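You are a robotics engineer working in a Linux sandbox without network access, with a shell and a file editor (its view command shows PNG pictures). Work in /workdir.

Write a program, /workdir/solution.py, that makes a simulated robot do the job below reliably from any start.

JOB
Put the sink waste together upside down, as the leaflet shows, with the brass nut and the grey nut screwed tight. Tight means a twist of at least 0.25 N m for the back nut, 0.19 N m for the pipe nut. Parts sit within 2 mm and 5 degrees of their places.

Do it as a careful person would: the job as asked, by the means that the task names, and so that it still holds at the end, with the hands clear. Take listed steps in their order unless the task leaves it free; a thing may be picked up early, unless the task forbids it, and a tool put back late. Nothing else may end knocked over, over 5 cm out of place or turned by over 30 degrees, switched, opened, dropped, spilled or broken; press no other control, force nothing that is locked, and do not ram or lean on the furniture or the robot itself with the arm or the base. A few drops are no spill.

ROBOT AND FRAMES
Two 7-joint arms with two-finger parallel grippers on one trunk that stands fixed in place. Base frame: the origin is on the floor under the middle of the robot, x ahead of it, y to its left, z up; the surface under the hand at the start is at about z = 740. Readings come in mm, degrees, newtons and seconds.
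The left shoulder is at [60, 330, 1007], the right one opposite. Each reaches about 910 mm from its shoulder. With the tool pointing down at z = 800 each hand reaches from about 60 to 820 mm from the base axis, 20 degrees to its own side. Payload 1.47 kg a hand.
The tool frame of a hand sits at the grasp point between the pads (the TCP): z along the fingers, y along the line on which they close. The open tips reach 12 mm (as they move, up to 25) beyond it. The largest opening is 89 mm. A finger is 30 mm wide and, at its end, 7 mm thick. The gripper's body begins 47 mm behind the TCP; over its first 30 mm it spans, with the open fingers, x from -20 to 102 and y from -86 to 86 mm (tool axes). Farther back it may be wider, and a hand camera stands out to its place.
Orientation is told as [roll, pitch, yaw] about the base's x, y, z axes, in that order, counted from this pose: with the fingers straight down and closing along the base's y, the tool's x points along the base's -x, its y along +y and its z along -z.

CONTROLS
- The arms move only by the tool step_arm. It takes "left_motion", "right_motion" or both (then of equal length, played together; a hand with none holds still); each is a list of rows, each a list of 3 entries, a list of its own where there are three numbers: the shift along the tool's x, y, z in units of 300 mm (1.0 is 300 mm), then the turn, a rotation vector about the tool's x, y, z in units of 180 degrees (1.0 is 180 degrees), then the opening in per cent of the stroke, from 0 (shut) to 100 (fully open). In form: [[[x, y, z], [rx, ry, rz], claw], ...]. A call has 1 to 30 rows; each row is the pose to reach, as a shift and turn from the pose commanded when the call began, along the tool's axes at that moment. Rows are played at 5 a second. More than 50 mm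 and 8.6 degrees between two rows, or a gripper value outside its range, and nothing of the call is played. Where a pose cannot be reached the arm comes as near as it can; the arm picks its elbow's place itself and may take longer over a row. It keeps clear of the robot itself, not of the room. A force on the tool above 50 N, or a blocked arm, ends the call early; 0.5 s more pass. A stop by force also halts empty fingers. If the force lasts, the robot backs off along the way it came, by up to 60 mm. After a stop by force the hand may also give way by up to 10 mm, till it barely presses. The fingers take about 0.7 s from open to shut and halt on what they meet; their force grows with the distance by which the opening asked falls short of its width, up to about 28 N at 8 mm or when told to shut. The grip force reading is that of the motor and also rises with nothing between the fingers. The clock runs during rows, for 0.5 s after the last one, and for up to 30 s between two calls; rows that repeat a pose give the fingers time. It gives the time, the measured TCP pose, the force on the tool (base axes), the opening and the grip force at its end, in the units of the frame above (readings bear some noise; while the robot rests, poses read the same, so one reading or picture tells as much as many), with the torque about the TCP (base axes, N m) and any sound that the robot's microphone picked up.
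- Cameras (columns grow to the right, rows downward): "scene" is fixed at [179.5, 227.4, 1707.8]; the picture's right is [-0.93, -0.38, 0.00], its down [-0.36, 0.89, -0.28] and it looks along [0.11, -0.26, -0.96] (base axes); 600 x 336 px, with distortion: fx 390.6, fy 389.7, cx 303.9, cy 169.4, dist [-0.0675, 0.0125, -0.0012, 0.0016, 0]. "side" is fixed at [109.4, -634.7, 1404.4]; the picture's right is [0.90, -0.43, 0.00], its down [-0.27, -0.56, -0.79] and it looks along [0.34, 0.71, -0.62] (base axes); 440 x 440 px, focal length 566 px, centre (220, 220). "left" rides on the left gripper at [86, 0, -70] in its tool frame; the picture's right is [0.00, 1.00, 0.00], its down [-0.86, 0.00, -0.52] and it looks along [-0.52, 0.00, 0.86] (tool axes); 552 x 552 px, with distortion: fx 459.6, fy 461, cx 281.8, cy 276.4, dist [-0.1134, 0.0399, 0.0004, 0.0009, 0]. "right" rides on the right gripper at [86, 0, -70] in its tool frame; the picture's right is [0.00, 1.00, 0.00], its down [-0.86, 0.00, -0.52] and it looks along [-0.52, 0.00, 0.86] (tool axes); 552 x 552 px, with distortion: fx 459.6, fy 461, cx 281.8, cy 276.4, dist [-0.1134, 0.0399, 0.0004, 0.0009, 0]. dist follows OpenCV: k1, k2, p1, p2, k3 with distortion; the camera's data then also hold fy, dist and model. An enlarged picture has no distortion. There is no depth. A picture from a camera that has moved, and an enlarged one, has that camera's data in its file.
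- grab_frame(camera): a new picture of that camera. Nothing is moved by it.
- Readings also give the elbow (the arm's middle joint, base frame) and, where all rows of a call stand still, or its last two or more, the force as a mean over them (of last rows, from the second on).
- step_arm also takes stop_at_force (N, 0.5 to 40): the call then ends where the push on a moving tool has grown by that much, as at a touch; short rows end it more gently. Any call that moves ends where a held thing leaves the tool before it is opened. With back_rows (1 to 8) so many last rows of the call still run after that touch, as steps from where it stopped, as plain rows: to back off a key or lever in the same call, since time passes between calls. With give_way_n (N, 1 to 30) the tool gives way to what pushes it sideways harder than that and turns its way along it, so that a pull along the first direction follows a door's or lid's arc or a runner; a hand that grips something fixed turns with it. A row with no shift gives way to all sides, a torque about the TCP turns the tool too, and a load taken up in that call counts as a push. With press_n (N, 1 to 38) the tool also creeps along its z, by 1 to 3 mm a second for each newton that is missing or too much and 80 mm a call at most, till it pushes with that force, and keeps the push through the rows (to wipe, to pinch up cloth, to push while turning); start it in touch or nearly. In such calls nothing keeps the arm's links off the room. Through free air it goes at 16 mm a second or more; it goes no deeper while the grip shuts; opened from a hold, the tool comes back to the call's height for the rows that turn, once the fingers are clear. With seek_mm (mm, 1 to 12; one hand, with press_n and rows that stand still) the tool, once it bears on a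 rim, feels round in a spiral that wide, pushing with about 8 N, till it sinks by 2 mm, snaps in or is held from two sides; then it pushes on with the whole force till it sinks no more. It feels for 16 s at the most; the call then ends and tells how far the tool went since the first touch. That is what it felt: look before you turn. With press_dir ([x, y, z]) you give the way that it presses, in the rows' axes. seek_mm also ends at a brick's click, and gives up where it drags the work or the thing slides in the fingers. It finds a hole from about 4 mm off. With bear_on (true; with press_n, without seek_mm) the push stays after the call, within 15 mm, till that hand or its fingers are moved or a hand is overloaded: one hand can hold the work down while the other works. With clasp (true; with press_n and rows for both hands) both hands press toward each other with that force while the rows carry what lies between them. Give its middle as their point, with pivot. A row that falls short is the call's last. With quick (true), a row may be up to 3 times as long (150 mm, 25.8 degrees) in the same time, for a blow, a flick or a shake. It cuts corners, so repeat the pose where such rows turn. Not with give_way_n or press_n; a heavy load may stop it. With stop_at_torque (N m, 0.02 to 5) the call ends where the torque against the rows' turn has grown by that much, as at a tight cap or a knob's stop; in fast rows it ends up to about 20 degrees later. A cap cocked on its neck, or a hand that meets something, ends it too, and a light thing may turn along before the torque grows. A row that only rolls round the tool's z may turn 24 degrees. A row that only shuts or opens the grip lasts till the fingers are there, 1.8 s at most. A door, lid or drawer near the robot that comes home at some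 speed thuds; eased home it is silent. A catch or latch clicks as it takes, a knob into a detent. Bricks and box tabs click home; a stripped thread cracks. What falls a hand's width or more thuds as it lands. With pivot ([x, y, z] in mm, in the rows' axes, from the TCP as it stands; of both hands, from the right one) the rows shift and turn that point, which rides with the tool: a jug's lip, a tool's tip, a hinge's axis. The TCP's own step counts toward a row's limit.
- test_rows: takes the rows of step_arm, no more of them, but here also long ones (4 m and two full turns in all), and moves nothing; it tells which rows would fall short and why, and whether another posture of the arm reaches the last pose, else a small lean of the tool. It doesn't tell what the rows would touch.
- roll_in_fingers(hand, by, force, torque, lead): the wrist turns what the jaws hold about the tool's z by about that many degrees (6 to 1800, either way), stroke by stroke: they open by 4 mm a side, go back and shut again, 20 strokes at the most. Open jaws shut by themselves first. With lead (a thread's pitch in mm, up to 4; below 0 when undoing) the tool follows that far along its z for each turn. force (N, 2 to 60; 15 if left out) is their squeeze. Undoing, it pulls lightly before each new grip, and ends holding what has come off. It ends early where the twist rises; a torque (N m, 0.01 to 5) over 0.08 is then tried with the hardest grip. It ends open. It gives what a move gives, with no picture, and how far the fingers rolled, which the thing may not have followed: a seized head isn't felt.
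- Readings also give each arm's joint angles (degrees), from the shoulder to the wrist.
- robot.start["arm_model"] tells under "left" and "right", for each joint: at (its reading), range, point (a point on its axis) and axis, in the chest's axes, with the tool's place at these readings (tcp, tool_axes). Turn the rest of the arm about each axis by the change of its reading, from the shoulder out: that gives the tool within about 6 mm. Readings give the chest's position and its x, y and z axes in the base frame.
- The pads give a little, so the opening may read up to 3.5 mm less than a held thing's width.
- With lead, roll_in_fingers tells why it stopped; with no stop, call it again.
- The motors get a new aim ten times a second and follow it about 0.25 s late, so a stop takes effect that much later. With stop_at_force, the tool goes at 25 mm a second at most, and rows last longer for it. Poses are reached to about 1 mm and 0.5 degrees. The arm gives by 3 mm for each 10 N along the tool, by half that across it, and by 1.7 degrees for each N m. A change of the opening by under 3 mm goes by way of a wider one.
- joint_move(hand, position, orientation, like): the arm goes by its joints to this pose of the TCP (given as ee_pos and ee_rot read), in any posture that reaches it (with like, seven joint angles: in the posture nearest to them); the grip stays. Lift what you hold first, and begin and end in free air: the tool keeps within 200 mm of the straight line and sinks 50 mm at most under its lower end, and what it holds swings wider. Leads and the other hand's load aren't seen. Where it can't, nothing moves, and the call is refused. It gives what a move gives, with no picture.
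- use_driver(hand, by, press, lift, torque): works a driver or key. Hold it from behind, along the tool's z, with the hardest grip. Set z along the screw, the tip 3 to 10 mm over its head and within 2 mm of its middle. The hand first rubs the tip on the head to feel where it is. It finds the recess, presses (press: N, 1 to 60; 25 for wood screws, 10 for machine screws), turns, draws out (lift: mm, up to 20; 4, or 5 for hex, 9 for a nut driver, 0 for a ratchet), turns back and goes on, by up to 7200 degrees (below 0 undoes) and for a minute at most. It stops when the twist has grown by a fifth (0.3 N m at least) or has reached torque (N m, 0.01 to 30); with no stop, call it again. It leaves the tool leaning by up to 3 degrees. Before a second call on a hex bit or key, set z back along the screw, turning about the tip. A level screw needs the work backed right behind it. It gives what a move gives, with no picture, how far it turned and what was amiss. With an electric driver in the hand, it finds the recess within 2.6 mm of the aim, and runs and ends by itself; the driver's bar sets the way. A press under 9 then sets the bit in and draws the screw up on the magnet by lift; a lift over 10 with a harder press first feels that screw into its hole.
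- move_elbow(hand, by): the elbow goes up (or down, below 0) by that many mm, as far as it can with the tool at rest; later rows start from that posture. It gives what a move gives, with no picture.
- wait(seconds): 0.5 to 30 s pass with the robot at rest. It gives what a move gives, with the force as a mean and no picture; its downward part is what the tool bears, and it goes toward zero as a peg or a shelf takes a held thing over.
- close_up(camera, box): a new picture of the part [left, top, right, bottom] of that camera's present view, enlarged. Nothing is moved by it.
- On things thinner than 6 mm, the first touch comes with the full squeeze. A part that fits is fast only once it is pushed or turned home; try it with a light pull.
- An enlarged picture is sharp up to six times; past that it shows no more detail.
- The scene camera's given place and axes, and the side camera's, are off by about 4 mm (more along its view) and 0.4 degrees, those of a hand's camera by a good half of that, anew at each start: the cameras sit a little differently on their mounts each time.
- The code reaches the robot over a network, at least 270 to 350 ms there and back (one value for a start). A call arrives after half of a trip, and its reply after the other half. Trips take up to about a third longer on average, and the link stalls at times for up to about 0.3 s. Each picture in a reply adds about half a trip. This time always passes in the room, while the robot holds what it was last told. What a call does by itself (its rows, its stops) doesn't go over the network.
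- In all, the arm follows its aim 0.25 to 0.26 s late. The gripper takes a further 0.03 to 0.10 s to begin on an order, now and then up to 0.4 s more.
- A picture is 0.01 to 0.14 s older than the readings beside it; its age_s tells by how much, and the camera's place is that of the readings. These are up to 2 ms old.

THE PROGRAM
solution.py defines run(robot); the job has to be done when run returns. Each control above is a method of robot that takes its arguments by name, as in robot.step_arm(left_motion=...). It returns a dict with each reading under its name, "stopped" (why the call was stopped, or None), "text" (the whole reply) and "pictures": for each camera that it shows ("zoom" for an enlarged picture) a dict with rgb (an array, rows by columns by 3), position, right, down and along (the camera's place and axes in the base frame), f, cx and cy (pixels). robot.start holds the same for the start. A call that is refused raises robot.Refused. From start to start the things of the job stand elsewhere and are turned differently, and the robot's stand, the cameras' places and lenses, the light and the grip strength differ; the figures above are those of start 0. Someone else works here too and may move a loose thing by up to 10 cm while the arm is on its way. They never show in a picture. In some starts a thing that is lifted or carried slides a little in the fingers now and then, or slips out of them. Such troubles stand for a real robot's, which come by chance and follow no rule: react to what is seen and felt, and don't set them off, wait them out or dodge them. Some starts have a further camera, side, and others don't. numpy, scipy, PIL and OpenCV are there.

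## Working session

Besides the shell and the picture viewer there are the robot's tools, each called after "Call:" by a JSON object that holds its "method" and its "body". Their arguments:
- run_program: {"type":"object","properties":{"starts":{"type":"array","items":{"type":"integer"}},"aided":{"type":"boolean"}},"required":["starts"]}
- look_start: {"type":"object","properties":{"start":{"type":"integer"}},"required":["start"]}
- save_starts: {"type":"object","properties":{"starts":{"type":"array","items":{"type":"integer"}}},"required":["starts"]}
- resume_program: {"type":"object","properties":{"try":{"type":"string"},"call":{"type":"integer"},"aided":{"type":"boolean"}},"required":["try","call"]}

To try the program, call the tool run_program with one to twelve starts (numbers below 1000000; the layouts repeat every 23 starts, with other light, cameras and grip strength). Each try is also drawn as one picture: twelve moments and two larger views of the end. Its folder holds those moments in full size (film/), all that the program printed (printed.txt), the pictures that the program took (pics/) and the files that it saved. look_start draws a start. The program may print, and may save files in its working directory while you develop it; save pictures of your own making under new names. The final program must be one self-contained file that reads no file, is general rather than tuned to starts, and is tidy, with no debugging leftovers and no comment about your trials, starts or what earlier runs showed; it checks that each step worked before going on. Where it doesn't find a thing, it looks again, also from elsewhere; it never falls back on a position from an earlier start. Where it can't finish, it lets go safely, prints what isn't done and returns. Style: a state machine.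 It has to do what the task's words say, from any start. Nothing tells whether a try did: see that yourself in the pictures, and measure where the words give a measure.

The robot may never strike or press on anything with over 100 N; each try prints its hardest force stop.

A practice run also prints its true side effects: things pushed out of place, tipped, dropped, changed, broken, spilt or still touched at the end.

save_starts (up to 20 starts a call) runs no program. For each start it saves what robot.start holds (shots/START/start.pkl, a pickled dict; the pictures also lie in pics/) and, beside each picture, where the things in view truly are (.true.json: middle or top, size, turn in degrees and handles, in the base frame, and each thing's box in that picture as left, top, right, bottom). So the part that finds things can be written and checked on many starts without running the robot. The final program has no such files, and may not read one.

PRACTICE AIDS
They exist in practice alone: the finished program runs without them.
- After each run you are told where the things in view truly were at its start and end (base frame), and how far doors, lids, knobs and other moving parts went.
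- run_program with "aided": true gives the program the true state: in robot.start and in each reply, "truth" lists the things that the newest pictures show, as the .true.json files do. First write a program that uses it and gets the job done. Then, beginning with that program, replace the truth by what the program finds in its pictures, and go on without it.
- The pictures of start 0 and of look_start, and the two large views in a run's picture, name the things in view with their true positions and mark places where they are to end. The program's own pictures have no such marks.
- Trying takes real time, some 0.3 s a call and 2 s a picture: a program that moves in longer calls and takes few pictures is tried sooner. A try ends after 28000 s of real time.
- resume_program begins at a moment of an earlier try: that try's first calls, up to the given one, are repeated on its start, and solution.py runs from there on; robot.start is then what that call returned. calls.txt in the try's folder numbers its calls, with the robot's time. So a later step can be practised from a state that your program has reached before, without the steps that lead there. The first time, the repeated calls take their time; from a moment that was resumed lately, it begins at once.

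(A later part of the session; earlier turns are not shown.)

Call:
{"method": "run_program", "body": {"starts": [120,121,122,123,124,125,126,127,128,129,130,137], "aided": true}}

```text
start 120: the program ran to its end; ended at 637 s after 279 calls; force stops 0; side effects: none; picture: runs/035_start120/film.png
truly, at the start (base frame, mm): rubber washer middle [430.0, 175.0, 758.0], turned -90.0 degrees; fibre washer middle [335.0, 175.0, 758.0], turned -90.0 degrees; collar seal middle [296.0, 6.0, 755.0], turned -117.0 degrees; tail pipe middle [229.0, -109.0, 787.0], turned -88.0 degrees; trap nut middle [416.0, -185.0, 758.0], turned 88.0 degrees; cone seal middle [269.0, -198.0, 752.0], turned 151.0 degrees; back nut middle [380.0, 85.0, 755.0], turned 16.0 degrees; pipe nut middle [484.0, -97.0, 760.0], turned 145.0 degrees; sink waste middle [380.0, -10.0, 771.0], turned -90.0 degrees; teal cloth middle [383.0, 334.0, 758.0]; parts board middle [380.0, -10.0, 748.0], turned -90.0 degrees; leaflet middle [643.0, -41.0, 873.0], turned -88.0 degrees; linen tray middle [480.0, -390.0, 763.0], turned -90.0 degrees; orange towel middle [624.0, 346.0, 760.0]
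truly, at the end (base frame, mm): rubber washer middle [367.0, 17.0, 780.0], turned -139.0 degrees; fibre washer middle [335.0, 175.0, 758.0], turned -90.0 degrees; collar seal middle [296.0, 6.0, 755.0], turned -117.0 degrees; tail pipe middle [229.0, -109.0, 787.0], turned -88.0 degrees; trap nut middle [416.0, -185.0, 758.0], turned 88.0 degrees; cone seal middle [269.0, -198.0, 752.0], turned 151.0 degrees; back nut middle [380.0, 85.0, 755.0], turned 16.0 degrees; pipe nut middle [484.0, -97.0, 760.0], turned 145.0 degrees; divider middle [390.0, -550.0, 774.0], turned 0.0 degrees; divider middle [390.0, -595.0, 774.0], turned 0.0 degrees; divider middle [390.0, -640.0, 774.0], turned 0.0 degrees; slotted block middle [390.0, -595.0, 749.0], turned 0.0 degrees; teal cloth middle [383.0, 334.0, 758.0]; linen tray middle [480.0, -390.0, 763.0], turned -90.0 degrees
                                                                                                                                                                                                                                                                                                                                                                                                                                                                                                                                                                                                                                                                                                                                                                                                                                                                                                                                                                                                                                                                                                                                                                                                                                                                                                                                                                                                                                                                                                                                                                             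                                                                                                                                                                                                                                                                                                                                                                                                                                                                                                                                                                                                                                                                                                                                                                                                                                                                                                                                                                                          
END t 636.3 stack 1 tight 0

start 121: the program ran to its end; ended at 1248 s after 498 calls; force stops 0; side effects: none; picture: runs/035_start121/film.png
truly, at the start (base frame, mm): rubber washer middle [430.0, 225.0, 758.0], turned -90.0 degrees; fibre washer middle [335.0, 225.0, 758.0], turned -90.0 degrees; collar seal middle [433.0, 140.0, 755.0], turned -100.0 degrees; tail pipe middle [524.0, -30.0, 758.0], turned 98.0 degrees; trap nut middle [393.0, -157.0, 758.0], turned -175.0 degrees; cone seal middle [310.0, -177.0, 755.0], turned -38.0 degrees; back nut middle [262.0, 55.0, 753.0], turned -46.0 degrees; pipe nut middle [305.0, -73.0, 761.0], turned -112.0 degrees; sink waste middle [380.0, 40.0, 771.0], turned -90.0 degrees; linen tray middle [480.0, -340.0, 763.0], turned -90.0 degrees; parts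 board middle [380.0, 40.0, 748.0], turned -90.0 degrees; leaflet middle [665.0, 40.0, 873.0], turned -82.0 degrees; teal cloth middle [383.0, 384.0, 758.0]; orange towel middle [624.0, 396.0, 760.0]; divider middle [390.0, -500.0, 774.0], turned 0.0 degrees
truly, at the end (base frame, mm): rubber washer middle [382.0, 66.0, 777.0], turned -81.0 degrees; fibre washer middle [335.0, 225.0, 758.0], turned -90.0 degrees; collar seal middle [433.0, 140.0, 755.0], turned -100.0 degrees; tail pipe middle [524.0, -30.0, 758.0], turned 98.0 degrees; trap nut middle [393.0, -157.0, 758.0], turned -175.0 degrees; cone seal middle [310.0, -177.0, 755.0], turned -38.0 degrees; back nut middle [262.0, 55.0, 753.0], turned -46.0 degrees; pipe nut middle [305.0, -73.0, 761.0], turned -112.0 degrees; divider middle [390.0, -500.0, 774.0], turned 0.0 degrees; divider middle [390.0, -545.0, 774.0], turned 0.0 degrees; divider middle [390.0, -590.0, 774.0], turned 0.0 degrees; slotted block middle [390.0, -545.0, 749.0], turned 0.0 degrees; teal cloth middle [383.0, 384.0, 758.0]; linen tray middle [480.0, -340.0, 763.0], turned -90.0 degrees
                                                                                                                                                                                                                                                                                                                                                                                                                                                                                                                                                                                                                                                                                                                                                                                                                                                                                                                                                                                                                                                                                                                                                                                                                                                                                                       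                                                                                                                                                                                                                                                                                                                                                                                                                                                                                                                                                                                                                                                                                                                                                                                                                                                                                                                                                                                                                                                                                                                                                                                                                                                               
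END t 1248.2 stack 1 tight 0

start 122: the program ran to its end; ended at 606 s after 257 calls; force stops 0; side effects: none; picture: runs/035_start122/film.png
truly, at the start (base frame, mm): rubber washer middle [480.0, 225.0, 758.0], turned -90.0 degrees; fibre washer middle [385.0, 225.0, 758.0], turned -90.0 degrees; collar seal middle [344.0, 125.0, 755.0], turned 178.0 degrees; tail pipe middle [268.0, -50.0, 758.0], turned 95.0 degrees; trap nut middle [522.0, -163.0, 758.0], turned 131.0 degrees; cone seal middle [433.0, -79.0, 755.0], turned -74.0 degrees; back nut middle [535.0, 93.0, 755.0], turned 177.0 degrees; pipe nut middle [308.0, -122.0, 757.0], turned -177.0 degrees; teal cloth middle [433.0, 384.0, 758.0]; sink waste middle [430.0, 40.0, 771.0], turned -90.0 degrees; linen tray middle [530.0, -340.0, 763.0], turned -90.0 degrees; parts board middle [430.0, 40.0, 748.0], turned -90.0 degrees; leaflet middle [696.0, 17.0, 873.0], turned -93.0 degrees; orange towel middle [674.0, 396.0, 760.0]; divider middle [440.0, -500.0, 774.0], turned 0.0 degrees; divider middle [440.0, -545.0, 774.0], turned 0.0 degrees
truly, at the end (base frame, mm): rubber washer middle [432.0, 41.0, 753.0], turned -104.0 degrees; fibre washer middle [433.0, 41.0, 758.0], turned -135.0 degrees; collar seal middle [344.0, 125.0, 755.0], turned 178.0 degrees; tail pipe middle [268.0, -50.0, 758.0], turned 95.0 degrees; trap nut middle [522.0, -163.0, 758.0], turned 131.0 degrees; cone seal middle [433.0, -79.0, 755.0], turned -74.0 degrees; back nut middle [433.0, 41.0, 767.0], turned 136.0 degrees; pipe nut middle [308.0, -122.0, 757.0], turned -177.0 degrees; divider middle [440.0, -500.0, 774.0], turned 0.0 degrees; divider middle [440.0, -545.0, 774.0], turned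 0.0 degrees; divider middle [440.0, -590.0, 774.0], turned 0.0 degrees; slotted block middle [440.0, -545.0, 749.0], turned 0.0 degrees; teal cloth middle [433.0, 384.0, 758.0]; linen tray middle [530.0, -340.0, 763.0], turned -90.0 degrees
                                                                                                                                                                                                                                                                                                                                                                                                                                                                                                                                                                                                                                                                                                                                                                                                                                                                                                                                                                                                                                                                                                                                                                                                                                                                                                                                                                                                                                                                                                                                                                                                                                                                                                                                                                                                                                                                                                                                                                                                                                                                                                                                                                                                                                              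                                                                                                                                                                                                                                                                                                                         
END t 605.9 stack 4 tight 1

start 123: the program ran to its end; ended at 516 s after 226 calls; force stops 0; side effects: none; picture: runs/035_start123/film.png
truly, at the start (base frame, mm): rubber washer middle [580.0, 125.0, 758.0], turned -90.0 degrees; fibre washer middle [485.0, 125.0, 758.0], turned -90.0 degrees; collar seal middle [410.0, -95.0, 748.0], turned 102.0 degrees; tail pipe middle [392.0, -256.0, 787.0], turned 144.0 degrees; trap nut middle [615.0, -163.0, 758.0], turned 151.0 degrees; cone seal middle [405.0, -182.0, 747.0], turned 146.0 degrees; back nut middle [624.0, -47.0, 755.0], turned 72.0 degrees; pipe nut middle [396.0, 21.0, 753.0], turned -51.0 degrees; linen tray middle [630.0, -440.0, 763.0], turned -90.0 degrees; sink waste middle [530.0, -60.0, 771.0], turned -90.0 degrees; leaflet middle [806.0, -67.0, 873.0], turned -88.0 degrees; parts board middle [530.0, -60.0, 748.0], turned -90.0 degrees; teal cloth middle [533.0, 284.0, 758.0]; divider middle [540.0, -600.0, 774.0], turned 0.0 degrees
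truly, at the end (base frame, mm): rubber washer middle [517.0, -37.0, 780.0], turned -127.0 degrees; fibre washer middle [485.0, 125.0, 758.0], turned -90.0 degrees; collar seal middle [410.0, -95.0, 748.0], turned 101.0 degrees; tail pipe middle [392.0, -256.0, 787.0], turned 144.0 degrees; trap nut middle [615.0, -163.0, 758.0], turned 151.0 degrees; cone seal middle [405.0, -182.0, 747.0], turned 146.0 degrees; back nut middle [624.0, -47.0, 755.0], turned 72.0 degrees; pipe nut middle [396.0, 21.0, 753.0], turned -51.0 degrees; divider middle [540.0, -600.0, 774.0], turned 0.0 degrees; divider middle [540.0, -645.0, 774.0], turned 0.0 degrees; divider middle [540.0, -690.0, 774.0], turned 0.0 degrees; slotted block middle [540.0, -645.0, 749.0], turned 0.0 degrees
                                                                                                                                                                                                                                                                                                                                                                                                                                                                                                                                                                                                                                                                                                                                                                                                                                                                                                                                                                                                                                                                                                                                                                                                                                                                                                                                                                                                                                                                                                                                                                                                                                                                                   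                                                                                                                                                                                                                                                                                                                                                                                                                                                                                                                                                                                                                                                                                                                                                                                                                                                                                    
END t 515.5 stack 1 tight 0

start 124: the program ran to its end; ended at 463 s after 223 calls; force stops 0; side effects: none; picture: runs/035_start124/film.png
truly, at the start (base frame, mm): rubber washer middle [430.0, 175.0, 758.0], turned -90.0 degrees; fibre washer middle [335.0, 175.0, 758.0], turned -90.0 degrees; collar seal middle [302.0, 83.0, 755.0], turned 29.0 degrees; tail pipe middle [364.0, -143.0, 795.0], turned 138.0 degrees; trap nut middle [454.0, -222.0, 758.0], turned 103.0 degrees; cone seal middle [364.0, -210.0, 755.0], turned 5.0 degrees; back nut middle [293.0, -47.0, 755.0], turned 93.0 degrees; pipe nut middle [275.0, -171.0, 760.0], turned -117.0 degrees; teal cloth middle [383.0, 334.0, 758.0]; orange towel middle [624.0, 346.0, 760.0]; sink waste middle [380.0, -10.0, 771.0], turned -90.0 degrees; leaflet middle [675.0, -12.0, 873.0], turned -103.0 degrees; parts board middle [380.0, -10.0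, 748.0], turned -90.0 degrees; linen tray middle [480.0, -390.0, 763.0], turned -90.0 degrees
truly, at the end (base frame, mm): rubber washer middle [381.0, -9.0, 753.0], turned -123.0 degrees; fibre washer middle [382.0, -9.0, 758.0], turned -128.0 degrees; collar seal middle [302.0, 83.0, 755.0], turned 29.0 degrees; tail pipe middle [364.0, -143.0, 795.0], turned 138.0 degrees; trap nut middle [454.0, -222.0, 758.0], turned 103.0 degrees; cone seal middle [364.0, -210.0, 755.0], turned 5.0 degrees; back nut middle [293.0, -47.0, 755.0], turned 93.0 degrees; pipe nut middle [275.0, -171.0, 760.0], turned -117.0 degrees; divider middle [390.0, -550.0, 774.0], turned 0.0 degrees; divider middle [390.0, -595.0, 774.0], turned 0.0 degrees; divider middle [390.0, -640.0, 774.0], turned 0.0 degrees; slotted block middle [390.0, -595.0, 749.0], turned 0.0 degrees; teal cloth middle [383.0, 334.0, 758.0]; linen tray middle [480.0, -390.0, 763.0], turned -90.0 degrees
                                                                                                                                                                                                                                                                                                                                                                                                                                                                                                                                                                                                                                                                                                                                                                                                                                                                                                                                                                                                                                                                                                                                                                                                                                                                                                                                                                                                                                                                             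                                                                                                                                                                                                                                                                                                                                                                                                                                                                                                                                                                                                                                                                                                                                                                                                                                                                                                                                                                                                                                                                                          
END t 462.3 stack 3 tight 0

start 125: the program ran to its end; ended at 943 s after 389 calls; force stops 1, the hardest at 50 N; side effects: none; picture: runs/035_start125/film.png
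truly, at the start (base frame, mm): rubber washer middle [480.0, 175.0, 758.0], turned -90.0 degrees; fibre washer middle [385.0, 175.0, 758.0], turned -90.0 degrees; collar seal middle [535.0, 54.0, 754.0], turned 39.0 degrees; tail pipe middle [276.0, -164.0, 758.0], turned -87.0 degrees; trap nut middle [425.0, -203.0, 758.0], turned 81.0 degrees; cone seal middle [322.0, 13.0, 753.0], turned -40.0 degrees; back nut middle [509.0, -115.0, 755.0], turned 69.0 degrees; pipe nut middle [508.0, -233.0, 761.0], turned -174.0 degrees; sink waste middle [430.0, -10.0, 771.0], turned -90.0 degrees; parts board middle [430.0, -10.0, 748.0], turned -90.0 degrees; teal cloth middle [433.0, 334.0, 758.0]; linen tray middle [530.0, -390.0, 763.0], turned -90.0 degrees; leaflet middle [698.0, -31.0, 873.0], turned -92.0 degrees; orange towel middle [674.0, 346.0, 760.0]; divider middle [440.0, -550.0, 774.0], turned 0.0 degrees
truly, at the end (base frame, mm): rubber washer middle [434.0, -10.0, 753.0], turned -132.0 degrees; fibre washer middle [434.0, -9.0, 758.0], turned -160.0 degrees; collar seal middle [433.0, -8.0, 794.0], turned 2.0 degrees; tail pipe middle [434.0, -8.0, 843.0], turned -88.0 degrees; trap nut middle [425.0, -203.0, 758.0], turned 81.0 degrees; cone seal middle [321.0, 13.0, 753.0], turned -40.0 degrees; back nut middle [434.0, -8.0, 767.0], turned 25.0 degrees; pipe nut middle [378.0, -93.0, 775.0], turned -47.0 degrees; divider middle [440.0, -550.0, 774.0], turned 0.0 degrees; divider middle [440.0, -595.0, 774.0], turned 0.0 degrees; divider middle [440.0, -640.0, 774.0], turned 0.0 degrees; slotted block middle [440.0, -595.0, 749.0], turned 0.0 degrees; teal cloth middle [433.0, 334.0, 758.0]; linen tray middle [530.0, -390.0, 763.0], turned -90.0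 degrees
                                                                                                                                                                                                                                                                                                                                                                                                                                                                                                                                                                                                                                                                                                                                                                                                                                                                                                                                                                                                                                                                                                                                                                                                                                                                                                                                                                                                                                                                                                                                                                                                                                                                                                                                                                                                                                                                                                                                                                                                                                                                                                                                                                                                                                                                                                                                                                                                                                                                                       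                                                                                
END t 943.1 stack 6 tight 1

start 126: the program ran to its end; ended at 1055 s after 413 calls; force stops 0; side effects: none; picture: runs/035_start126/film.png
truly, at the start (base frame, mm): rubber washer middle [480.0, 225.0, 758.0], turned -90.0 degrees; fibre washer middle [385.0, 225.0, 758.0], turned -90.0 degrees; collar seal middle [306.0, 12.0, 747.0], turned -159.0 degrees; tail pipe middle [424.0, -131.0, 795.0], turned -29.0 degrees; trap nut middle [289.0, -93.0, 750.0], turned -171.0 degrees; cone seal middle [534.0, -167.0, 754.0], turned -173.0 degrees; back nut middle [475.0, 137.0, 755.0], turned -90.0 degrees; pipe nut middle [357.0, 143.0, 761.0], turned -13.0 degrees; sink waste middle [430.0, 40.0, 771.0], turned -90.0 degrees; parts board middle [430.0, 40.0, 748.0], turned -90.0 degrees; teal cloth middle [433.0, 384.0, 758.0]; leaflet middle [717.0, 24.0, 873.0], turned -84.0 degrees; orange towel middle [674.0, 396.0, 760.0]; linen tray middle [530.0, -340.0, 763.0], turned -90.0 degrees
truly, at the end (base frame, mm): rubber washer middle [430.0, 39.0, 753.0], turned -107.0 degrees; fibre washer middle [429.0, 39.0, 758.0], turned -167.0 degrees; collar seal middle [306.0, 12.0, 747.0], turned -159.0 degrees; tail pipe middle [424.0, -131.0, 795.0], turned -29.0 degrees; trap nut middle [289.0, -93.0, 750.0], turned -171.0 degrees; cone seal middle [534.0, -167.0, 754.0], turned -173.0 degrees; back nut middle [430.0, 39.0, 767.0], turned -62.0 degrees; pipe nut middle [357.0, 143.0, 761.0], turned -13.0 degrees; divider middle [440.0, -500.0, 774.0], turned 0.0 degrees; divider middle [440.0, -545.0, 774.0], turned 0.0 degrees; divider middle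 [440.0, -590.0, 774.0], turned 0.0 degrees; slotted block middle [440.0, -545.0, 749.0], turned 0.0 degrees; teal cloth middle [433.0, 384.0, 758.0]; linen tray middle [530.0, -340.0, 763.0], turned -90.0 degrees
                                                                                                                                                                                                                                                                                                                                                                                                                                                                                                                                                                                                                                                                                                                                                                                                                                                                                                                                                                                                                                                                                                                                                                                                                                                                                                                                                                                                                                                                                                                                                                                                                                                                                                                                                                                                                                                                                                                                                                                                                                                                                                                                                                                                                                                                          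                                                                                                                                                                                                                                                                                            
END t 1054.4 stack 4 tight 1

start 127: the program ran to its end; ended at 988 s after 390 calls; force stops 0; side effects: none; picture: runs/035_start127/film.png
truly, at the start (base frame, mm): rubber washer middle [430.0, 175.0, 758.0], turned -90.0 degrees; fibre washer middle [335.0, 175.0, 758.0], turned -90.0 degrees; collar seal middle [330.0, 90.0, 755.0], turned -90.0 degrees; tail pipe middle [346.0, -192.0, 795.0], turned 81.0 degrees; trap nut middle [466.0, -28.0, 758.0], turned -58.0 degrees; cone seal middle [290.0, 20.0, 755.0], turned 100.0 degrees; back nut middle [425.0, 87.0, 755.0], turned -90.0 degrees; pipe nut middle [269.0, -214.0, 759.0], turned 145.0 degrees; sink waste middle [380.0, -10.0, 771.0], turned -90.0 degrees; teal cloth middle [383.0, 334.0, 758.0]; parts board middle [380.0, -10.0, 748.0], turned -90.0 degrees; leaflet middle [664.0, -2.0, 873.0], turned -86.0 degrees; orange towel middle [624.0, 346.0, 760.0]
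truly, at the end (base frame, mm): rubber washer middle [377.0, -5.0, 753.0], turned 175.0 degrees; fibre washer middle [377.0, -4.0, 758.0], turned 138.0 degrees; collar seal middle [377.0, -5.0, 794.0], turned -149.0 degrees; tail pipe middle [377.0, -5.0, 843.0], turned 81.0 degrees; trap nut middle [378.0, -6.0, 819.0], turned -74.0 degrees; cone seal middle [377.0, -5.0, 820.0], turned 39.0 degrees; back nut middle [377.0, -5.0, 767.0], turned -166.0 degrees; pipe nut middle [377.0, -5.0, 796.0], turned 132.0 degrees; divider middle [390.0, -550.0, 774.0], turned 0.0 degrees; divider middle [390.0, -595.0, 774.0], turned 0.0 degrees; divider middle [390.0, -640.0, 774.0], turned 0.0 degrees; slotted block middle [390.0, -595.0, 749.0], turned 0.0 degrees; teal cloth middle [383.0, 334.0, 758.0]; linen tray middle [480.0, -390.0, 763.0], turned -90.0 degrees
                                                                                                                                                                                                                                                                                                                                                                                                                                                                                                                                                                                                                                                                                                                                                                                                                                                                                                                                                                                                                                                                                                                                                                                                                                                                                                                                                                                                                                                                                                                                                                                    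                                                                                                                                                                                                                                                                                                                                                                                                                                                                                                                                                                                                                                                                                                                                                                                                                                                                                                                                                                                   
END t 988.3 stack 9 tight 2

start 128: the program ran to its end; ended at 905 s after 402 calls; force stops 0; side effects: none; picture: runs/035_start128/film.png
truly, at the start (base frame, mm): rubber washer middle [430.0, 175.0, 758.0], turned -90.0 degrees; fibre washer middle [335.0, 175.0, 758.0], turned -90.0 degrees; collar seal middle [240.0, 38.0, 747.0], turned -147.0 degrees; tail pipe middle [372.0, -111.0, 795.0], turned -144.0 degrees; trap nut middle [245.0, -207.0, 750.0], turned -90.0 degrees; cone seal middle [368.0, -180.0, 755.0], turned 28.0 degrees; back nut middle [425.0, 87.0, 755.0], turned -90.0 degrees; pipe nut middle [297.0, -67.0, 761.0], turned 10.0 degrees; teal cloth middle [383.0, 334.0, 758.0]; sink waste middle [380.0, -10.0, 771.0], turned -90.0 degrees; leaflet middle [652.0, -16.0, 873.0],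 turned -97.0 degrees; parts board middle [380.0, -10.0, 748.0], turned -90.0 degrees; linen tray middle [480.0, -390.0, 763.0], turned -90.0 degrees; orange towel middle [624.0, 346.0, 760.0]
truly, at the end (base frame, mm): rubber washer middle [386.0, -6.0, 753.0], turned -168.0 degrees; fibre washer middle [386.0, -6.0, 758.0], turned 171.0 degrees; collar seal middle [385.0, -7.0, 794.0], turned 109.0 degrees; tail pipe middle [385.0, -6.0, 843.0], turned -129.0 degrees; trap nut middle [245.0, -207.0, 750.0], turned -90.0 degrees; cone seal middle [368.0, -180.0, 755.0], turned 28.0 degrees; back nut middle [385.0, -7.0, 767.0], turned -159.0 degrees; pipe nut middle [297.0, -67.0, 761.0], turned 10.0 degrees; divider middle [390.0, -550.0, 774.0], turned 0.0 degrees; divider middle [390.0, -595.0, 774.0], turned 0.0 degrees; divider middle [390.0, -640.0, 774.0], turned 0.0 degrees; slotted block middle [390.0, -595.0, 749.0], turned 0.0 degrees; teal cloth middle [383.0, 334.0, 758.0]; linen tray middle [480.0, -390.0, 763.0], turned -90.0 degrees
                                                                                                                                                                                                                                                                                                                                                                                                                                                                                                                                                                                                                                                                                                                                                                                                                                                                                                                                                                                                                                                                                                                                                                                                                                                                                                                                                                             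                                                                                                                                                                                                                                                                                                                                                                                                                                                                                                                                                                                                                                                                                                                                                                                                                                                                                                                                                                                                                                                                                                                                                                                          
END t 904.8 stack 6 tight 1

start 129: the program ran to its end; ended at 403 s after 187 calls; force stops 0; side effects: none; picture: runs/035_start129/film.png
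truly, at the start (base frame, mm): rubber washer middle [480.0, 225.0, 758.0], turned -90.0 degrees; fibre washer middle [385.0, 225.0, 758.0], turned -90.0 degrees; collar seal middle [289.0, 62.0, 747.0], turned -91.0 degrees; tail pipe middle [284.0, -12.0, 787.0], turned 87.0 degrees; trap nut middle [499.0, -102.0, 758.0], turned 69.0 degrees; cone seal middle [292.0, -119.0, 747.0], turned 86.0 degrees; back nut middle [475.0, 137.0, 755.0], turned -90.0 degrees; pipe nut middle [404.0, -47.0, 761.0], turned -64.0 degrees; sink waste middle [430.0, 40.0, 771.0], turned -90.0 degrees; parts board middle [430.0, 40.0, 748.0], turned -90.0 degrees; leaflet middle [703.0, 36.0, 873.0], turned -87.0 degrees; teal cloth middle [433.0, 384.0, 758.0]; linen tray middle [530.0, -340.0, 763.0], turned -90.0 degrees
truly, at the end (base frame, mm): rubber washer middle [429.0, 40.0, 753.0], turned -154.0 degrees; fibre washer middle [410.0, 119.0, 750.0], turned -81.0 degrees; collar seal middle [289.0, 62.0, 747.0], turned -91.0 degrees; tail pipe middle [284.0, -12.0, 787.0], turned 87.0 degrees; trap nut middle [499.0, -102.0, 758.0], turned 69.0 degrees; cone seal middle [292.0, -119.0, 747.0], turned 86.0 degrees; back nut middle [476.0, 138.0, 755.0], turned -90.0 degrees; pipe nut middle [404.0, -47.0, 761.0], turned -64.0 degrees; divider middle [440.0, -500.0, 774.0], turned 0.0 degrees; divider middle [440.0, -545.0, 774.0], turned 0.0 degrees; divider middle [440.0, -590.0, 774.0], turned 0.0 degrees; slotted block middle [440.0, -545.0, 749.0], turned 0.0 degrees; teal cloth middle [433.0, 384.0, 758.0]; linen tray middle [530.0, -340.0, 763.0], turned -90.0 degrees
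                                                                                                                                                                                                                                                                                                                                                                                                                                                                                                                                                                                                                                                                                                                                                                                                                                                                                                                                                                                                                                                                                                                                                                                                                                                                                                                                                                                                                                                                                                                                                                                                                                                                                                                                                                                                                                                                                                                                                                                                                                                                                                                                                                                                                                                                                                                                                                                                                                                                                                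                                                                       
END t 402.8 stack 2 tight 0

start 130: the program ran to its end; ended at 1133 s after 458 calls; force stops 0; side effects: none; picture: runs/035_start130/film.png
truly, at the start (base frame, mm): rubber washer middle [430.0, 175.0, 758.0], turned -90.0 degrees; fibre washer middle [335.0, 175.0, 758.0], turned -90.0 degrees; collar seal middle [230.0, 217.0, 747.0], turned -97.0 degrees; tail pipe middle [478.0, -79.0, 795.0], turned 74.0 degrees; trap nut middle [459.0, -166.0, 758.0], turned -169.0 degrees; cone seal middle [268.0, -73.0, 752.0], turned 1.0 degrees; back nut middle [264.0, 53.0, 753.0], turned -174.0 degrees; pipe nut middle [237.0, -232.0, 753.0], turned -8.0 degrees; sink waste middle [380.0, -10.0, 771.0], turned -90.0 degrees; leaflet middle [636.0, -29.0, 873.0], turned -90.0 degrees; parts board middle [380.0, -10.0, 748.0], turned -90.0 degrees; teal cloth middle [383.0, 334.0, 758.0]; linen tray middle [480.0, -390.0, 763.0], turned -90.0 degrees; orange towel middle [624.0, 346.0, 760.0]
truly, at the end (base frame, mm): rubber washer middle [383.0, -5.0, 753.0], turned -130.0 degrees; fibre washer middle [382.0, -6.0, 758.0], turned -100.0 degrees; collar seal middle [382.0, -5.0, 794.0], turned -20.0 degrees; tail pipe middle [383.0, -5.0, 843.0], turned 66.0 degrees; trap nut middle [383.0, -5.0, 819.0], turned 162.0 degrees; cone seal middle [383.0, -5.0, 820.0], turned 47.0 degrees; back nut middle [382.0, -5.0, 767.0], turned 141.0 degrees; pipe nut middle [382.0, -5.0, 796.0], turned 5.0 degrees; divider middle [390.0, -550.0, 774.0], turned 0.0 degrees; divider middle [390.0, -595.0, 774.0], turned 0.0 degrees; divider middle [390.0, -640.0, 774.0],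 turned 0.0 degrees; slotted block middle [390.0, -595.0, 749.0], turned 0.0 degrees; teal cloth middle [383.0, 334.0, 758.0]; linen tray middle [480.0, -390.0, 763.0], turned -90.0 degrees
                                                                                                                                                                                                                                                                                                                                                                                                                                                                                                                                                                                                                                                                                                                                                                                                                                                                                                                                                                                                                                                                                                                                                                                                                                                                                                                                                                                                                                                                                                                                                                                                                                                                                                                                                                                                                                                                                                                                                                                                                                                                                                                                                                                                                                                                                                  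                                                                                                                                                                                                                                                                    
END t 1132.6 stack 9 tight 2

start 137: the program ran to its end; ended at 1148 s after 431 calls; force stops 0; side effects: none; picture: runs/035_start137/film.png
truly, at the start (base frame, mm): rubber washer middle [480.0, 225.0, 758.0], turned -90.0 degrees; fibre washer middle [385.0, 225.0, 758.0], turned -90.0 degrees; collar seal middle [546.0, 116.0, 748.0], turned 95.0 degrees; tail pipe middle [278.0, 18.0, 758.0], turned 95.0 degrees; trap nut middle [454.0, -175.0, 758.0], turned -107.0 degrees; cone seal middle [529.0, 11.0, 755.0], turned 77.0 degrees; back nut middle [320.0, 107.0, 754.0], turned 168.0 degrees; pipe nut middle [346.0, -137.0, 761.0], turned -30.0 degrees; sink waste middle [430.0, 40.0, 771.0], turned -90.0 degrees; parts board middle [430.0, 40.0, 748.0], turned -90.0 degrees; teal cloth middle [433.0, 384.0, 758.0]; leaflet middle [704.0, 31.0, 873.0], turned -97.0 degrees; linen tray middle [530.0, -340.0, 763.0], turned -90.0 degrees; orange towel middle [674.0, 396.0, 760.0]
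truly, at the end (base frame, mm): rubber washer middle [435.0, 43.0, 753.0], turned 9.0 degrees; fibre washer middle [435.0, 42.0, 758.0], turned -51.0 degrees; collar seal middle [435.0, 42.0, 794.0], turned -4.0 degrees; tail pipe middle [435.0, 42.0, 843.0], turned 77.0 degrees; trap nut middle [435.0, 43.0, 819.0], turned -107.0 degrees; cone seal middle [435.0, 42.0, 820.0], turned 81.0 degrees; back nut middle [435.0, 42.0, 767.0], turned -144.0 degrees; pipe nut middle [435.0, 42.0, 796.0], turned -126.0 degrees; divider middle [440.0, -500.0, 774.0], turned 0.0 degrees; divider middle [440.0, -545.0, 774.0], turned 0.0 degrees; divider middle [440.0, -590.0, 774.0], turned 0.0 degrees; slotted block middle [440.0, -545.0, 749.0], turned 0.0 degrees; teal cloth middle [433.0, 384.0, 758.0]; linen tray middle [530.0, -340.0, 763.0], turned -90.0 degrees
                                                                                                                                                                                                                                                                                                                                                                                                                                                                                                                                                                                                                                                                                                                                                                                                                                                                                                                                                                                                                                                                                                                                                                                                                                                                                                                                                                                                                                                                                                                                                                                      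                                                                                                                                                                                                                                                                                                                                                                                                                                                                                                                                                                                                                                                                                                                                                                                                                                                                                                                                                                                
END t 1148.2 stack 9 tight 2
```

```bash
cd /workdir; cat > dev/brief.sh <<'E'
# brief.sh run  : states, setbacks, experiments
grep -v "^      [lr] \|^ *$" runs/$1/printed.txt | awk '/STATE approach/{on=1} on||/EXP/' | cut -c1-${2:-150}
E
for s in 120 121 122 123 124 125 126 127 128 129 130 137; do echo "== $s"; grep "EXP\|Setback" runs/035_start$s/printed.txt | uniq -c | cut -c1-140; done
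```

```text
== 120
      1 EXP drops ['trap nut', 'back nut', 'rubber washer'] flips ['cone seal', 'collar seal', 'pipe nut']
      1 EXP DROP rubber washer row 13 of 15 height 64
      1 Setback: dropped on purpose
      2 Setback: the rubber washer is not to be seen
      1 Setback: there is no way to take the rubber washer
      1 Setback: the rubber washer is not on the stack
      1 Setback: there is no way to take the rubber washer
      1 Setback: the rubber washer is not on the stack
      1 Setback: there is no way to take the rubber washer
      1 Setback: the rubber washer is not on the stack
      1 Setback: there is no way to take the rubber washer
      1 Setback: the rubber washer is not on the stack
== 121
      1 EXP drops ['trap nut', 'rubber washer', 'tail pipe'] flips ['cone seal', 'back nut', 'collar seal', 'pipe nut']
      1 EXP DROP rubber washer row 14 of 15 height 69
      1 Setback: dropped on purpose
      3 Setback: the rubber washer is not to be seen
      1 Setback: there is no way to take the rubber washer
      1 Setback: the rubber washer is not on the stack
      5 Setback: the rubber washer is not to be seen
== 122
      1 EXP drops ['back nut', 'rubber washer', 'pipe nut'] flips ['collar seal', 'cone seal', 'trap nut']
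      1 EXP DROP rubber washer row 5 of 15 height 33
      1 Setback: dropped on purpose
      1 EXP DROP back nut row 6 of 12 height 55
      1 Setback: dropped on purpose
      1 EXP FLIP collar seal
     11 Setback: joint_move was refused: it found no way there; nothing moved
== 123
      1 EXP drops ['rubber washer', 'tail pipe', 'fibre washer'] flips ['pipe nut', 'trap nut', 'back nut', 'collar seal', 'cone seal']
      1 EXP DROP rubber washer row 13 of 15 height 65
      1 Setback: dropped on purpose
      1 Setback: the rubber washer is not to be seen
      1 Setback: there is no way to take the rubber washer
      1 Setback: the rubber washer is not on the stack
      1 Setback: there is no way to take the rubber washer
      1 Setback: the rubber washer is not on the stack
      1 Setback: there is no way to take the rubber washer
      1 Setback: the rubber washer is not on the stack
      1 Setback: there is no way to take the rubber washer
      1 Setback: the rubber washer is not on the stack
      1 Setback: the rubber washer is not to be seen
== 124
      1 EXP drops ['fibre washer', 'trap nut', 'rubber washer'] flips ['cone seal', 'collar seal', 'pipe nut', 'back nut']
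      1 EXP DROP rubber washer row 3 of 15 height 32
      1 Setback: dropped on purpose
      1 EXP DROP fibre washer row 4 of 14 height 31
      1 Setback: dropped on purpose
      1 EXP FLIP back nut
     11 Setback: joint_move was refused: it found no way there; nothing moved
== 125
      1 EXP drops ['collar seal', 'back nut', 'fibre washer'] flips ['pipe nut', 'trap nut', 'cone seal']
      1 EXP DROP fibre washer row 5 of 14 height 33
      1 Setback: dropped on purpose
      1 EXP DROP back nut row 4 of 12 height 32
      1 Setback: dropped on purpose
      1 EXP DROP collar seal row 6 of 12 height 32
      1 Setback: dropped on purpose
      1 Setback: the tail pipe sticks on its way down
      1 EXP FLIP pipe nut
      2 Setback: the left arm does not get to its place
      1 Setback: the fingers did not close on the pipe nut
      8 Setback: there is no way to take the pipe nut
== 126
      1 EXP drops ['back nut', 'rubber washer', 'tail pipe'] flips ['collar seal', 'cone seal', 'trap nut', 'pipe nut']
      1 EXP DROP rubber washer row 6 of 15 height 32
      1 Setback: dropped on purpose
      1 EXP DROP back nut row 12 of 12 height 63
      1 Setback: dropped on purpose
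      2 Setback: the back nut is not to be seen
      1 Setback: there is no way to take the back nut
      1 Setback: the back nut is not on the stack
      1 EXP FLIP collar seal
     11 Setback: joint_move was refused: it found no way there; nothing moved
== 127
      1 EXP drops ['fibre washer', 'rubber washer', 'cone seal'] flips ['collar seal', 'back nut', 'pipe nut', 'trap nut']
      1 EXP DROP rubber washer row 10 of 15 height 63
      1 Setback: dropped on purpose
      1 EXP DROP fibre washer row 4 of 14 height 32
      1 Setback: dropped on purpose
      1 EXP FLIP back nut
      1 EXP DROP cone seal row 9 of 18 height 117
      1 Setback: dropped on purpose
== 128
      1 EXP drops ['fibre washer', 'back nut', 'collar seal'] flips ['pipe nut', 'cone seal', 'trap nut']
      1 EXP DROP fibre washer row 7 of 14 height 31
      1 Setback: dropped on purpose
      1 EXP DROP back nut row 3 of 12 height 33
      1 Setback: dropped on purpose
      1 EXP DROP collar seal row 12 of 15 height 65
      1 Setback: dropped on purpose
      2 Setback: the fingers did not close on the collar seal
      1 EXP FLIP pipe nut
      4 Setback: joint_move was refused: it found no way there; nothing moved
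      1 Setback: the left arm does not get to its place
      1 Setback: joint_move was refused: it found no way there; nothing moved
      1 Setback: the left arm does not get to its place
      4 Setback: joint_move was refused: it found no way there; nothing moved
== 129
      1 EXP drops ['fibre washer', 'collar seal', 'rubber washer'] flips ['back nut', 'cone seal', 'trap nut', 'pipe nut']
      1 EXP DROP rubber washer row 7 of 15 height 33
      1 Setback: dropped on purpose
      1 EXP DROP fibre washer row 10 of 15 height 48
      1 Setback: dropped on purpose
     10 Setback: there is no way to take the fibre washer
== 130
      1 EXP drops ['tail pipe', 'back nut', 'cone seal'] flips ['collar seal', 'pipe nut', 'trap nut']
      1 EXP DROP back nut row 7 of 12 height 34
      1 Setback: dropped on purpose
      1 EXP FLIP collar seal
      1 Setback: the right arm does not get to its place
      3 Setback: joint_move was refused: it found no way there; nothing moved
      2 Setback: the right arm does not get to its place
      1 EXP DROP tail pipe row 7 of 13 height 46
      1 Setback: dropped on purpose
      1 EXP DROP cone seal row 15 of 18 height 159
      1 Setback: dropped on purpose
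== 137
      1 EXP drops ['pipe nut', 'cone seal', 'fibre washer'] flips ['collar seal', 'trap nut', 'back nut']
      1 EXP DROP fibre washer row 6 of 14 height 33
      1 Setback: dropped on purpose
      1 EXP FLIP collar seal
      1 EXP DROP pipe nut row 16 of 21 height 152
      1 Setback: dropped on purpose
      1 EXP DROP cone seal row 10 of 18 height 162
      1 Setback: dropped on purpose
```

```bash
cd /workdir; grep -A45 "EXP FLIP" runs/035_start122/printed.txt | cut -c1-215; echo; grep -A40 "EXP FLIP" runs/035_start124/printed.txt | cut -c1-215
```

```text
EXP FLIP collar seal
      r step_4 t465.9 [419.4, 40.3, 919.0] [-0.1, -0.1, 0.0] F [-0.3, 0.16, 0.08] T [-0.02, 0.0, -0.02] g 89.0 0.1 q [34, 11, 12, 110, -3, 57, -131]   
Setback: joint_move was refused: it found no way there; nothing moved
STATE recover collar seal t465.9 cpu109
STATE find_stack collar seal t465.9 cpu109
      r step_13 t469.9 [426.6, 2.1, 973.4] [-0.1, 30.7, -89.8] F [0.3, 0.2, 0.2] T [-0.01, -0.02, -0.02] g 89.0 0.1 q [25, -5, 7, 129, 38, 45, -81]   
    SEE v61 back nut 0.77 [432.8  40.9 768.6] tilt 0.0 err [-0.2 -0.1  1.6] tilt 0
STATE check collar seal t469.9 cpu109
      r step_13 t474.9 [420.9, 41.1, 886.7] [-0.1, 0.1, 0.2] F [-0.5, 0.0, 0.0] T [0.01, 0.01, -0.03] g 89.0 0.0 q [32, 14, 14, 112, -4, 53, -131]   
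    SEE v62 collar seal 0.00 None None 
STATE approach collar seal t474.9 cpu110
      r step_4 t481.0 [421.2, 40.8, 919.1] [-0.1, 0.1, 0.1] F [0.03, -0.06, 0.04] T [0.0, 0.0, 0.01] g 89.0 0.1 q [32, 12, 14, 110, -3, 58, -131]   
Setback: joint_move was refused: it found no way there; nothing moved
STATE recover collar seal t481.0 cpu114
STATE find_stack collar seal t481.0 cpu114
      r step_10 t484.4 [442.9, 2.9, 973.8] [0.1, 31.1, -59.6] F [-1.3, -0.1, -0.1] T [0.01, 0.02, 0.03] g 89.0 0.1 q [20, 7, 8, 111, 33, 66, -106]   
    SEE v64 back nut 0.77 [432.9  41.1 768.6] tilt 0.0 err [-0.1  0.1  1.6] tilt 0
STATE check collar seal t484.4 cpu114
      r step_10 t488.8 [421.0, 42.4, 887.1] [-0.2, 0.1, 0.3] F [0.1, 0.0, -0.3] T [-0.03, -0.02, 0.02] g 89.0 0.0 q [35, 14, 10, 112, -3, 53, -132]   
    SEE v65 collar seal 0.00 None None 
STATE approach collar seal t488.8 cpu115
      r step_4 t495.2 [421.0, 41.7, 919.5] [-0.1, 0.1, 0.2] F [0.09, -0.12, -0.15] T [0.05, -0.02, 0.0] g 89.0 0.0 q [35, 12, 11, 110, -2, 58, -132]   
Setback: joint_move was refused: it found no way there; nothing moved
STATE recover collar seal t495.2 cpu119
STATE find_stack collar seal t495.2 cpu119
      r step_7 t497.9 [431.8, -13.5, 973.7] [0.0, 30.7, -29.6] F [-1.4, -0.5, -0.7] T [-0.01, 0.04, 0.02] g 89.0 0.1 q [22, 15, 6, 98, 24, 83, -127]   
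    SEE v67 back nut 0.74 [432.5  40.7 769.6] tilt 0.0 err [-0.5 -0.3  2.6] tilt 0
STATE check collar seal t497.9 cpu120
      r step_7 t501.7 [426.4, 53.1, 886.6] [0.1, 0.0, -59.8] F [-0.3, -0.3, -1.1] T [0.0, 0.0, 0.0] g 89.0 0.0 q [40, 16, 6, 110, -2, 53, -72]   
    SEE v68 collar seal 0.00 None None 
STATE approach collar seal t501.7 cpu120
      r step_4 t508.1 [426.9, 51.5, 919.5] [0.1, 0.0, -59.8] F [-0.03, -0.14, 0.25] T [-0.01, -0.05, -0.02] g 89.0 0.0 q [40, 13, 6, 107, -1, 58, -72]   
Setback: joint_move was refused: it found no way there; nothing moved
STATE recover collar seal t508.1 cpu124
STATE find_stack collar seal t508.1 cpu124
      r step_5 t510.5 [470.1, 35.2, 973.3] [0.2, 30.9, -59.7] F [0.5, -0.3, -0.6] T [0.01, 0.0, -0.01] g 89.0 0.0 q [23, 14, 7, 102, 32, 66, -103]   
    SEE v70 back nut 0.76 [432.8  41.1 768.7] tilt 0.0 err [-0.2  0.1  1.7] tilt 0
STATE check collar seal t510.5 cpu125
      r step_7 t514.3 [422.7, 47.0, 886.9] [0.0, -0.1, -29.7] F [-1.4, 0.2, -0.4] T [-0.02, 0.02, -0.01] g 89.0 0.0 q [37, 15, 9, 111, -3, 53, -101]   
    SEE v71 collar seal 0.00 None None 
STATE approach collar seal t514.3 cpu125
      r step_4 t520.2 [422.9, 47.2, 918.8] [0.0, -0.1, -29.8] F [0.2, 0.0, 0.23] T [0.0, 0.01, 0.0] g 89.0 0.0 q [36, 12, 9, 109, -2, 58, -102]   
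Setback: joint_move was refused: it found no way there; nothing moved
STATE recover collar seal t520.2 cpu129
STATE find_stack collar seal t520.2 cpu129
      r step_7 t522.9 [405.8, 3.6, 973.8] [-0.1, 31.0, -59.8] F [0.3, 0.0, 0.1] T [-0.02, 0.04, 0.04] g 89.0 0.0 q [25, 1, 5, 118, 34, 64, -105]   

EXP FLIP back nut
      r step_4 t319.3 [388.3, 2.3, 909.4] [-0.1, -0.1, -120.1] F [-0.3, -0.13, 0.81] T [0.05, 0.01, 0.02] g 88.9 0.0 q [48, 3, -3, 122, 0, 53, -14]   
      r joint0 t322.2 [299.9, -520.1, 1079.5] [-0.2, 0.0, -180.0] F [0.1, 0.1, -0.4] T [0.02, -0.02, -0.01] g 88.9 0.0 q [-37, -33, 0, 128, 0, 84, -38]   
Setback: joint_move was refused: it found no way there; nothing moved
STATE recover back nut t322.2 cpu80
STATE find_stack back nut t322.2 cpu80
      l step_2 t324.9 [299.9, 520.1, 1079.9] [0.1, 0.2, 179.9] F [0.0, -0.17, 0.11] T [-0.04, 0.0, 0.01] g 88.8 0.1 q [-37, -33, -1, 128, 0, 84, -38]   
      r joint0 t327.4 [404.1, -43.0, 972.9] [-0.1, 30.8, -60.1] F [-0.3, -0.2, 0.1] T [0.0, 0.04, 0.03] g 88.9 0.0 q [22, -3, 2, 123, 33, 66, -109]   
    SEE v52 sink waste 0.72 [382.6  -9.1 771.5] tilt 0.0 err [ 0.6 -0.1  0.5] tilt 0
STATE check back nut t327.4 cpu81
      r step_7 t331.6 [370.6, -4.9, 869.7] [-0.2, 0.1, -30.2] F [-0.4, 0.4, 0.0] T [0.02, -0.03, -0.01] g 88.9 0.1 q [33, 4, 13, 129, -1, 46, -102]   
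    SEE v53 back nut 0.00 None None 
STATE approach back nut t331.6 cpu82
      r step_4 t336.9 [372.2, -2.4, 910.0] [-0.1, 0.1, -30.2] F [-0.63, -0.44, -0.17] T [0.03, 0.0, -0.02] g 88.9 0.0 q [32, 0, 13, 126, 0, 53, -103]   
      r joint0 t339.5 [299.4, -520.0, 1080.9] [-0.1, 0.0, 179.9] F [0.0, 0.6, 0.3] T [-0.01, 0.0, -0.02] g 88.9 0.1 q [-37, -33, 0, 128, 0, 85, -37]   
Setback: joint_move was refused: it found no way there; nothing moved
STATE recover back nut t339.5 cpu84
STATE find_stack back nut t339.5 cpu84
      l joint0 t342.6 [378.7, 41.6, 973.7] [0.0, 30.9, 90.1] F [0.1, -0.6, -0.5] T [0.0, -0.02, -0.01] g 88.8 0.1 q [31, -18, 0, 141, 37, 45, -81]   
    SEE v55 sink waste 0.69 [382.3  -9.8 771. ] tilt 0.0 err [ 0.3 -0.8 -0. ] tilt 0
STATE check back nut t342.6 cpu85
      l step_13 t347.9 [369.3, -8.6, 869.0] [-0.1, 0.0, -0.1] F [-0.5, 1.0, -0.4] T [0.0, 0.01, -0.03] g 88.8 0.0 q [40, 5, 7, 127, 0, 46, -131]   
    SEE v56 back nut 0.00 None None 
STATE approach back nut t347.9 cpu86
      l step_4 t353.3 [370.9, -10.6, 913.7] [-0.1, 0.0, 0.0] F [-0.14, 0.07, 0.46] T [0.0, 0.03, 0.0] g 88.8 0.1 q [39, 1, 7, 124, 0, 54, -132]   
Setback: joint_move was refused: it found no way there; nothing moved
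STATE recover back nut t353.3 cpu89
STATE find_stack back nut t353.3 cpu89
      l step_13 t357.3 [357.9, 45.6, 973.5] [0.0, 31.1, 89.9] F [1.0, 0.7, 0.4] T [-0.01, 0.0, 0.0] g 88.8 0.1 q [30, -22, 2, 145, 38, 46, -81]   
    SEE v58 sink waste 0.66 [382.3 -10.  769.9] tilt 0.0 err [ 0.3 -1.  -1.1] tilt 0
STATE check back nut t357.3 cpu90
      l step_6 t361.2 [383.3, -22.3, 870.0] [0.1, 0.2, 89.9] F [-0.6, -0.9, 0.1] T [-0.02, 0.0, -0.01] g 88.8 0.1 q [31, 9, 16, 123, -3, 47, -40]   
    SEE v59 back nut 0.00 None None 
STATE approach back nut t361.2 cpu90
      l step_4 t366.4 [382.6, -20.7, 913.8] [0.1, 0.3, 89.9] F [-0.47, 0.16, 0.73] T [0.0, 0.01, 0.01] g 88.8 0.1 q [30, 4, 17, 120, -1, 54, -41]   
Setback: joint_move was refused: it found no way there; nothing moved
STATE recover back nut t366.4 cpu93
STATE find_stack back nut t366.4 cpu93
      l step_5 t368.9 [349.7, 61.7, 973.1] [-0.1, 31.1, 90.0] F [-0.3, -0.3, 0.9] T [0.01, 0.05, -0.01] g 88.8 0.0 q [32, -25, 0, 147, 36, 46, -81]   
    SEE v61 sink waste 0.67 [382.3 -10.  770.8] tilt 0.0 err [ 0.3 -1.  -0.2] tilt 0
STATE check back nut t368.9 cpu94
```

```bash
cd /workdir; grep -h -i "refus" runs/035_start12[2468]/calls.txt runs/035_start130/calls.txt | cut -c1-330 | head -20; sed -n 150,156p runs/035_start122/calls.txt | cut -c1-300
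```

```text
150 346.4 s close_up
151 350.5 s step_arm
152 350.9 s close_up
153 352.8 s step_arm
154 355.4 s step_arm
155 357.2 s step_arm
156 363.8 s step_arm
```

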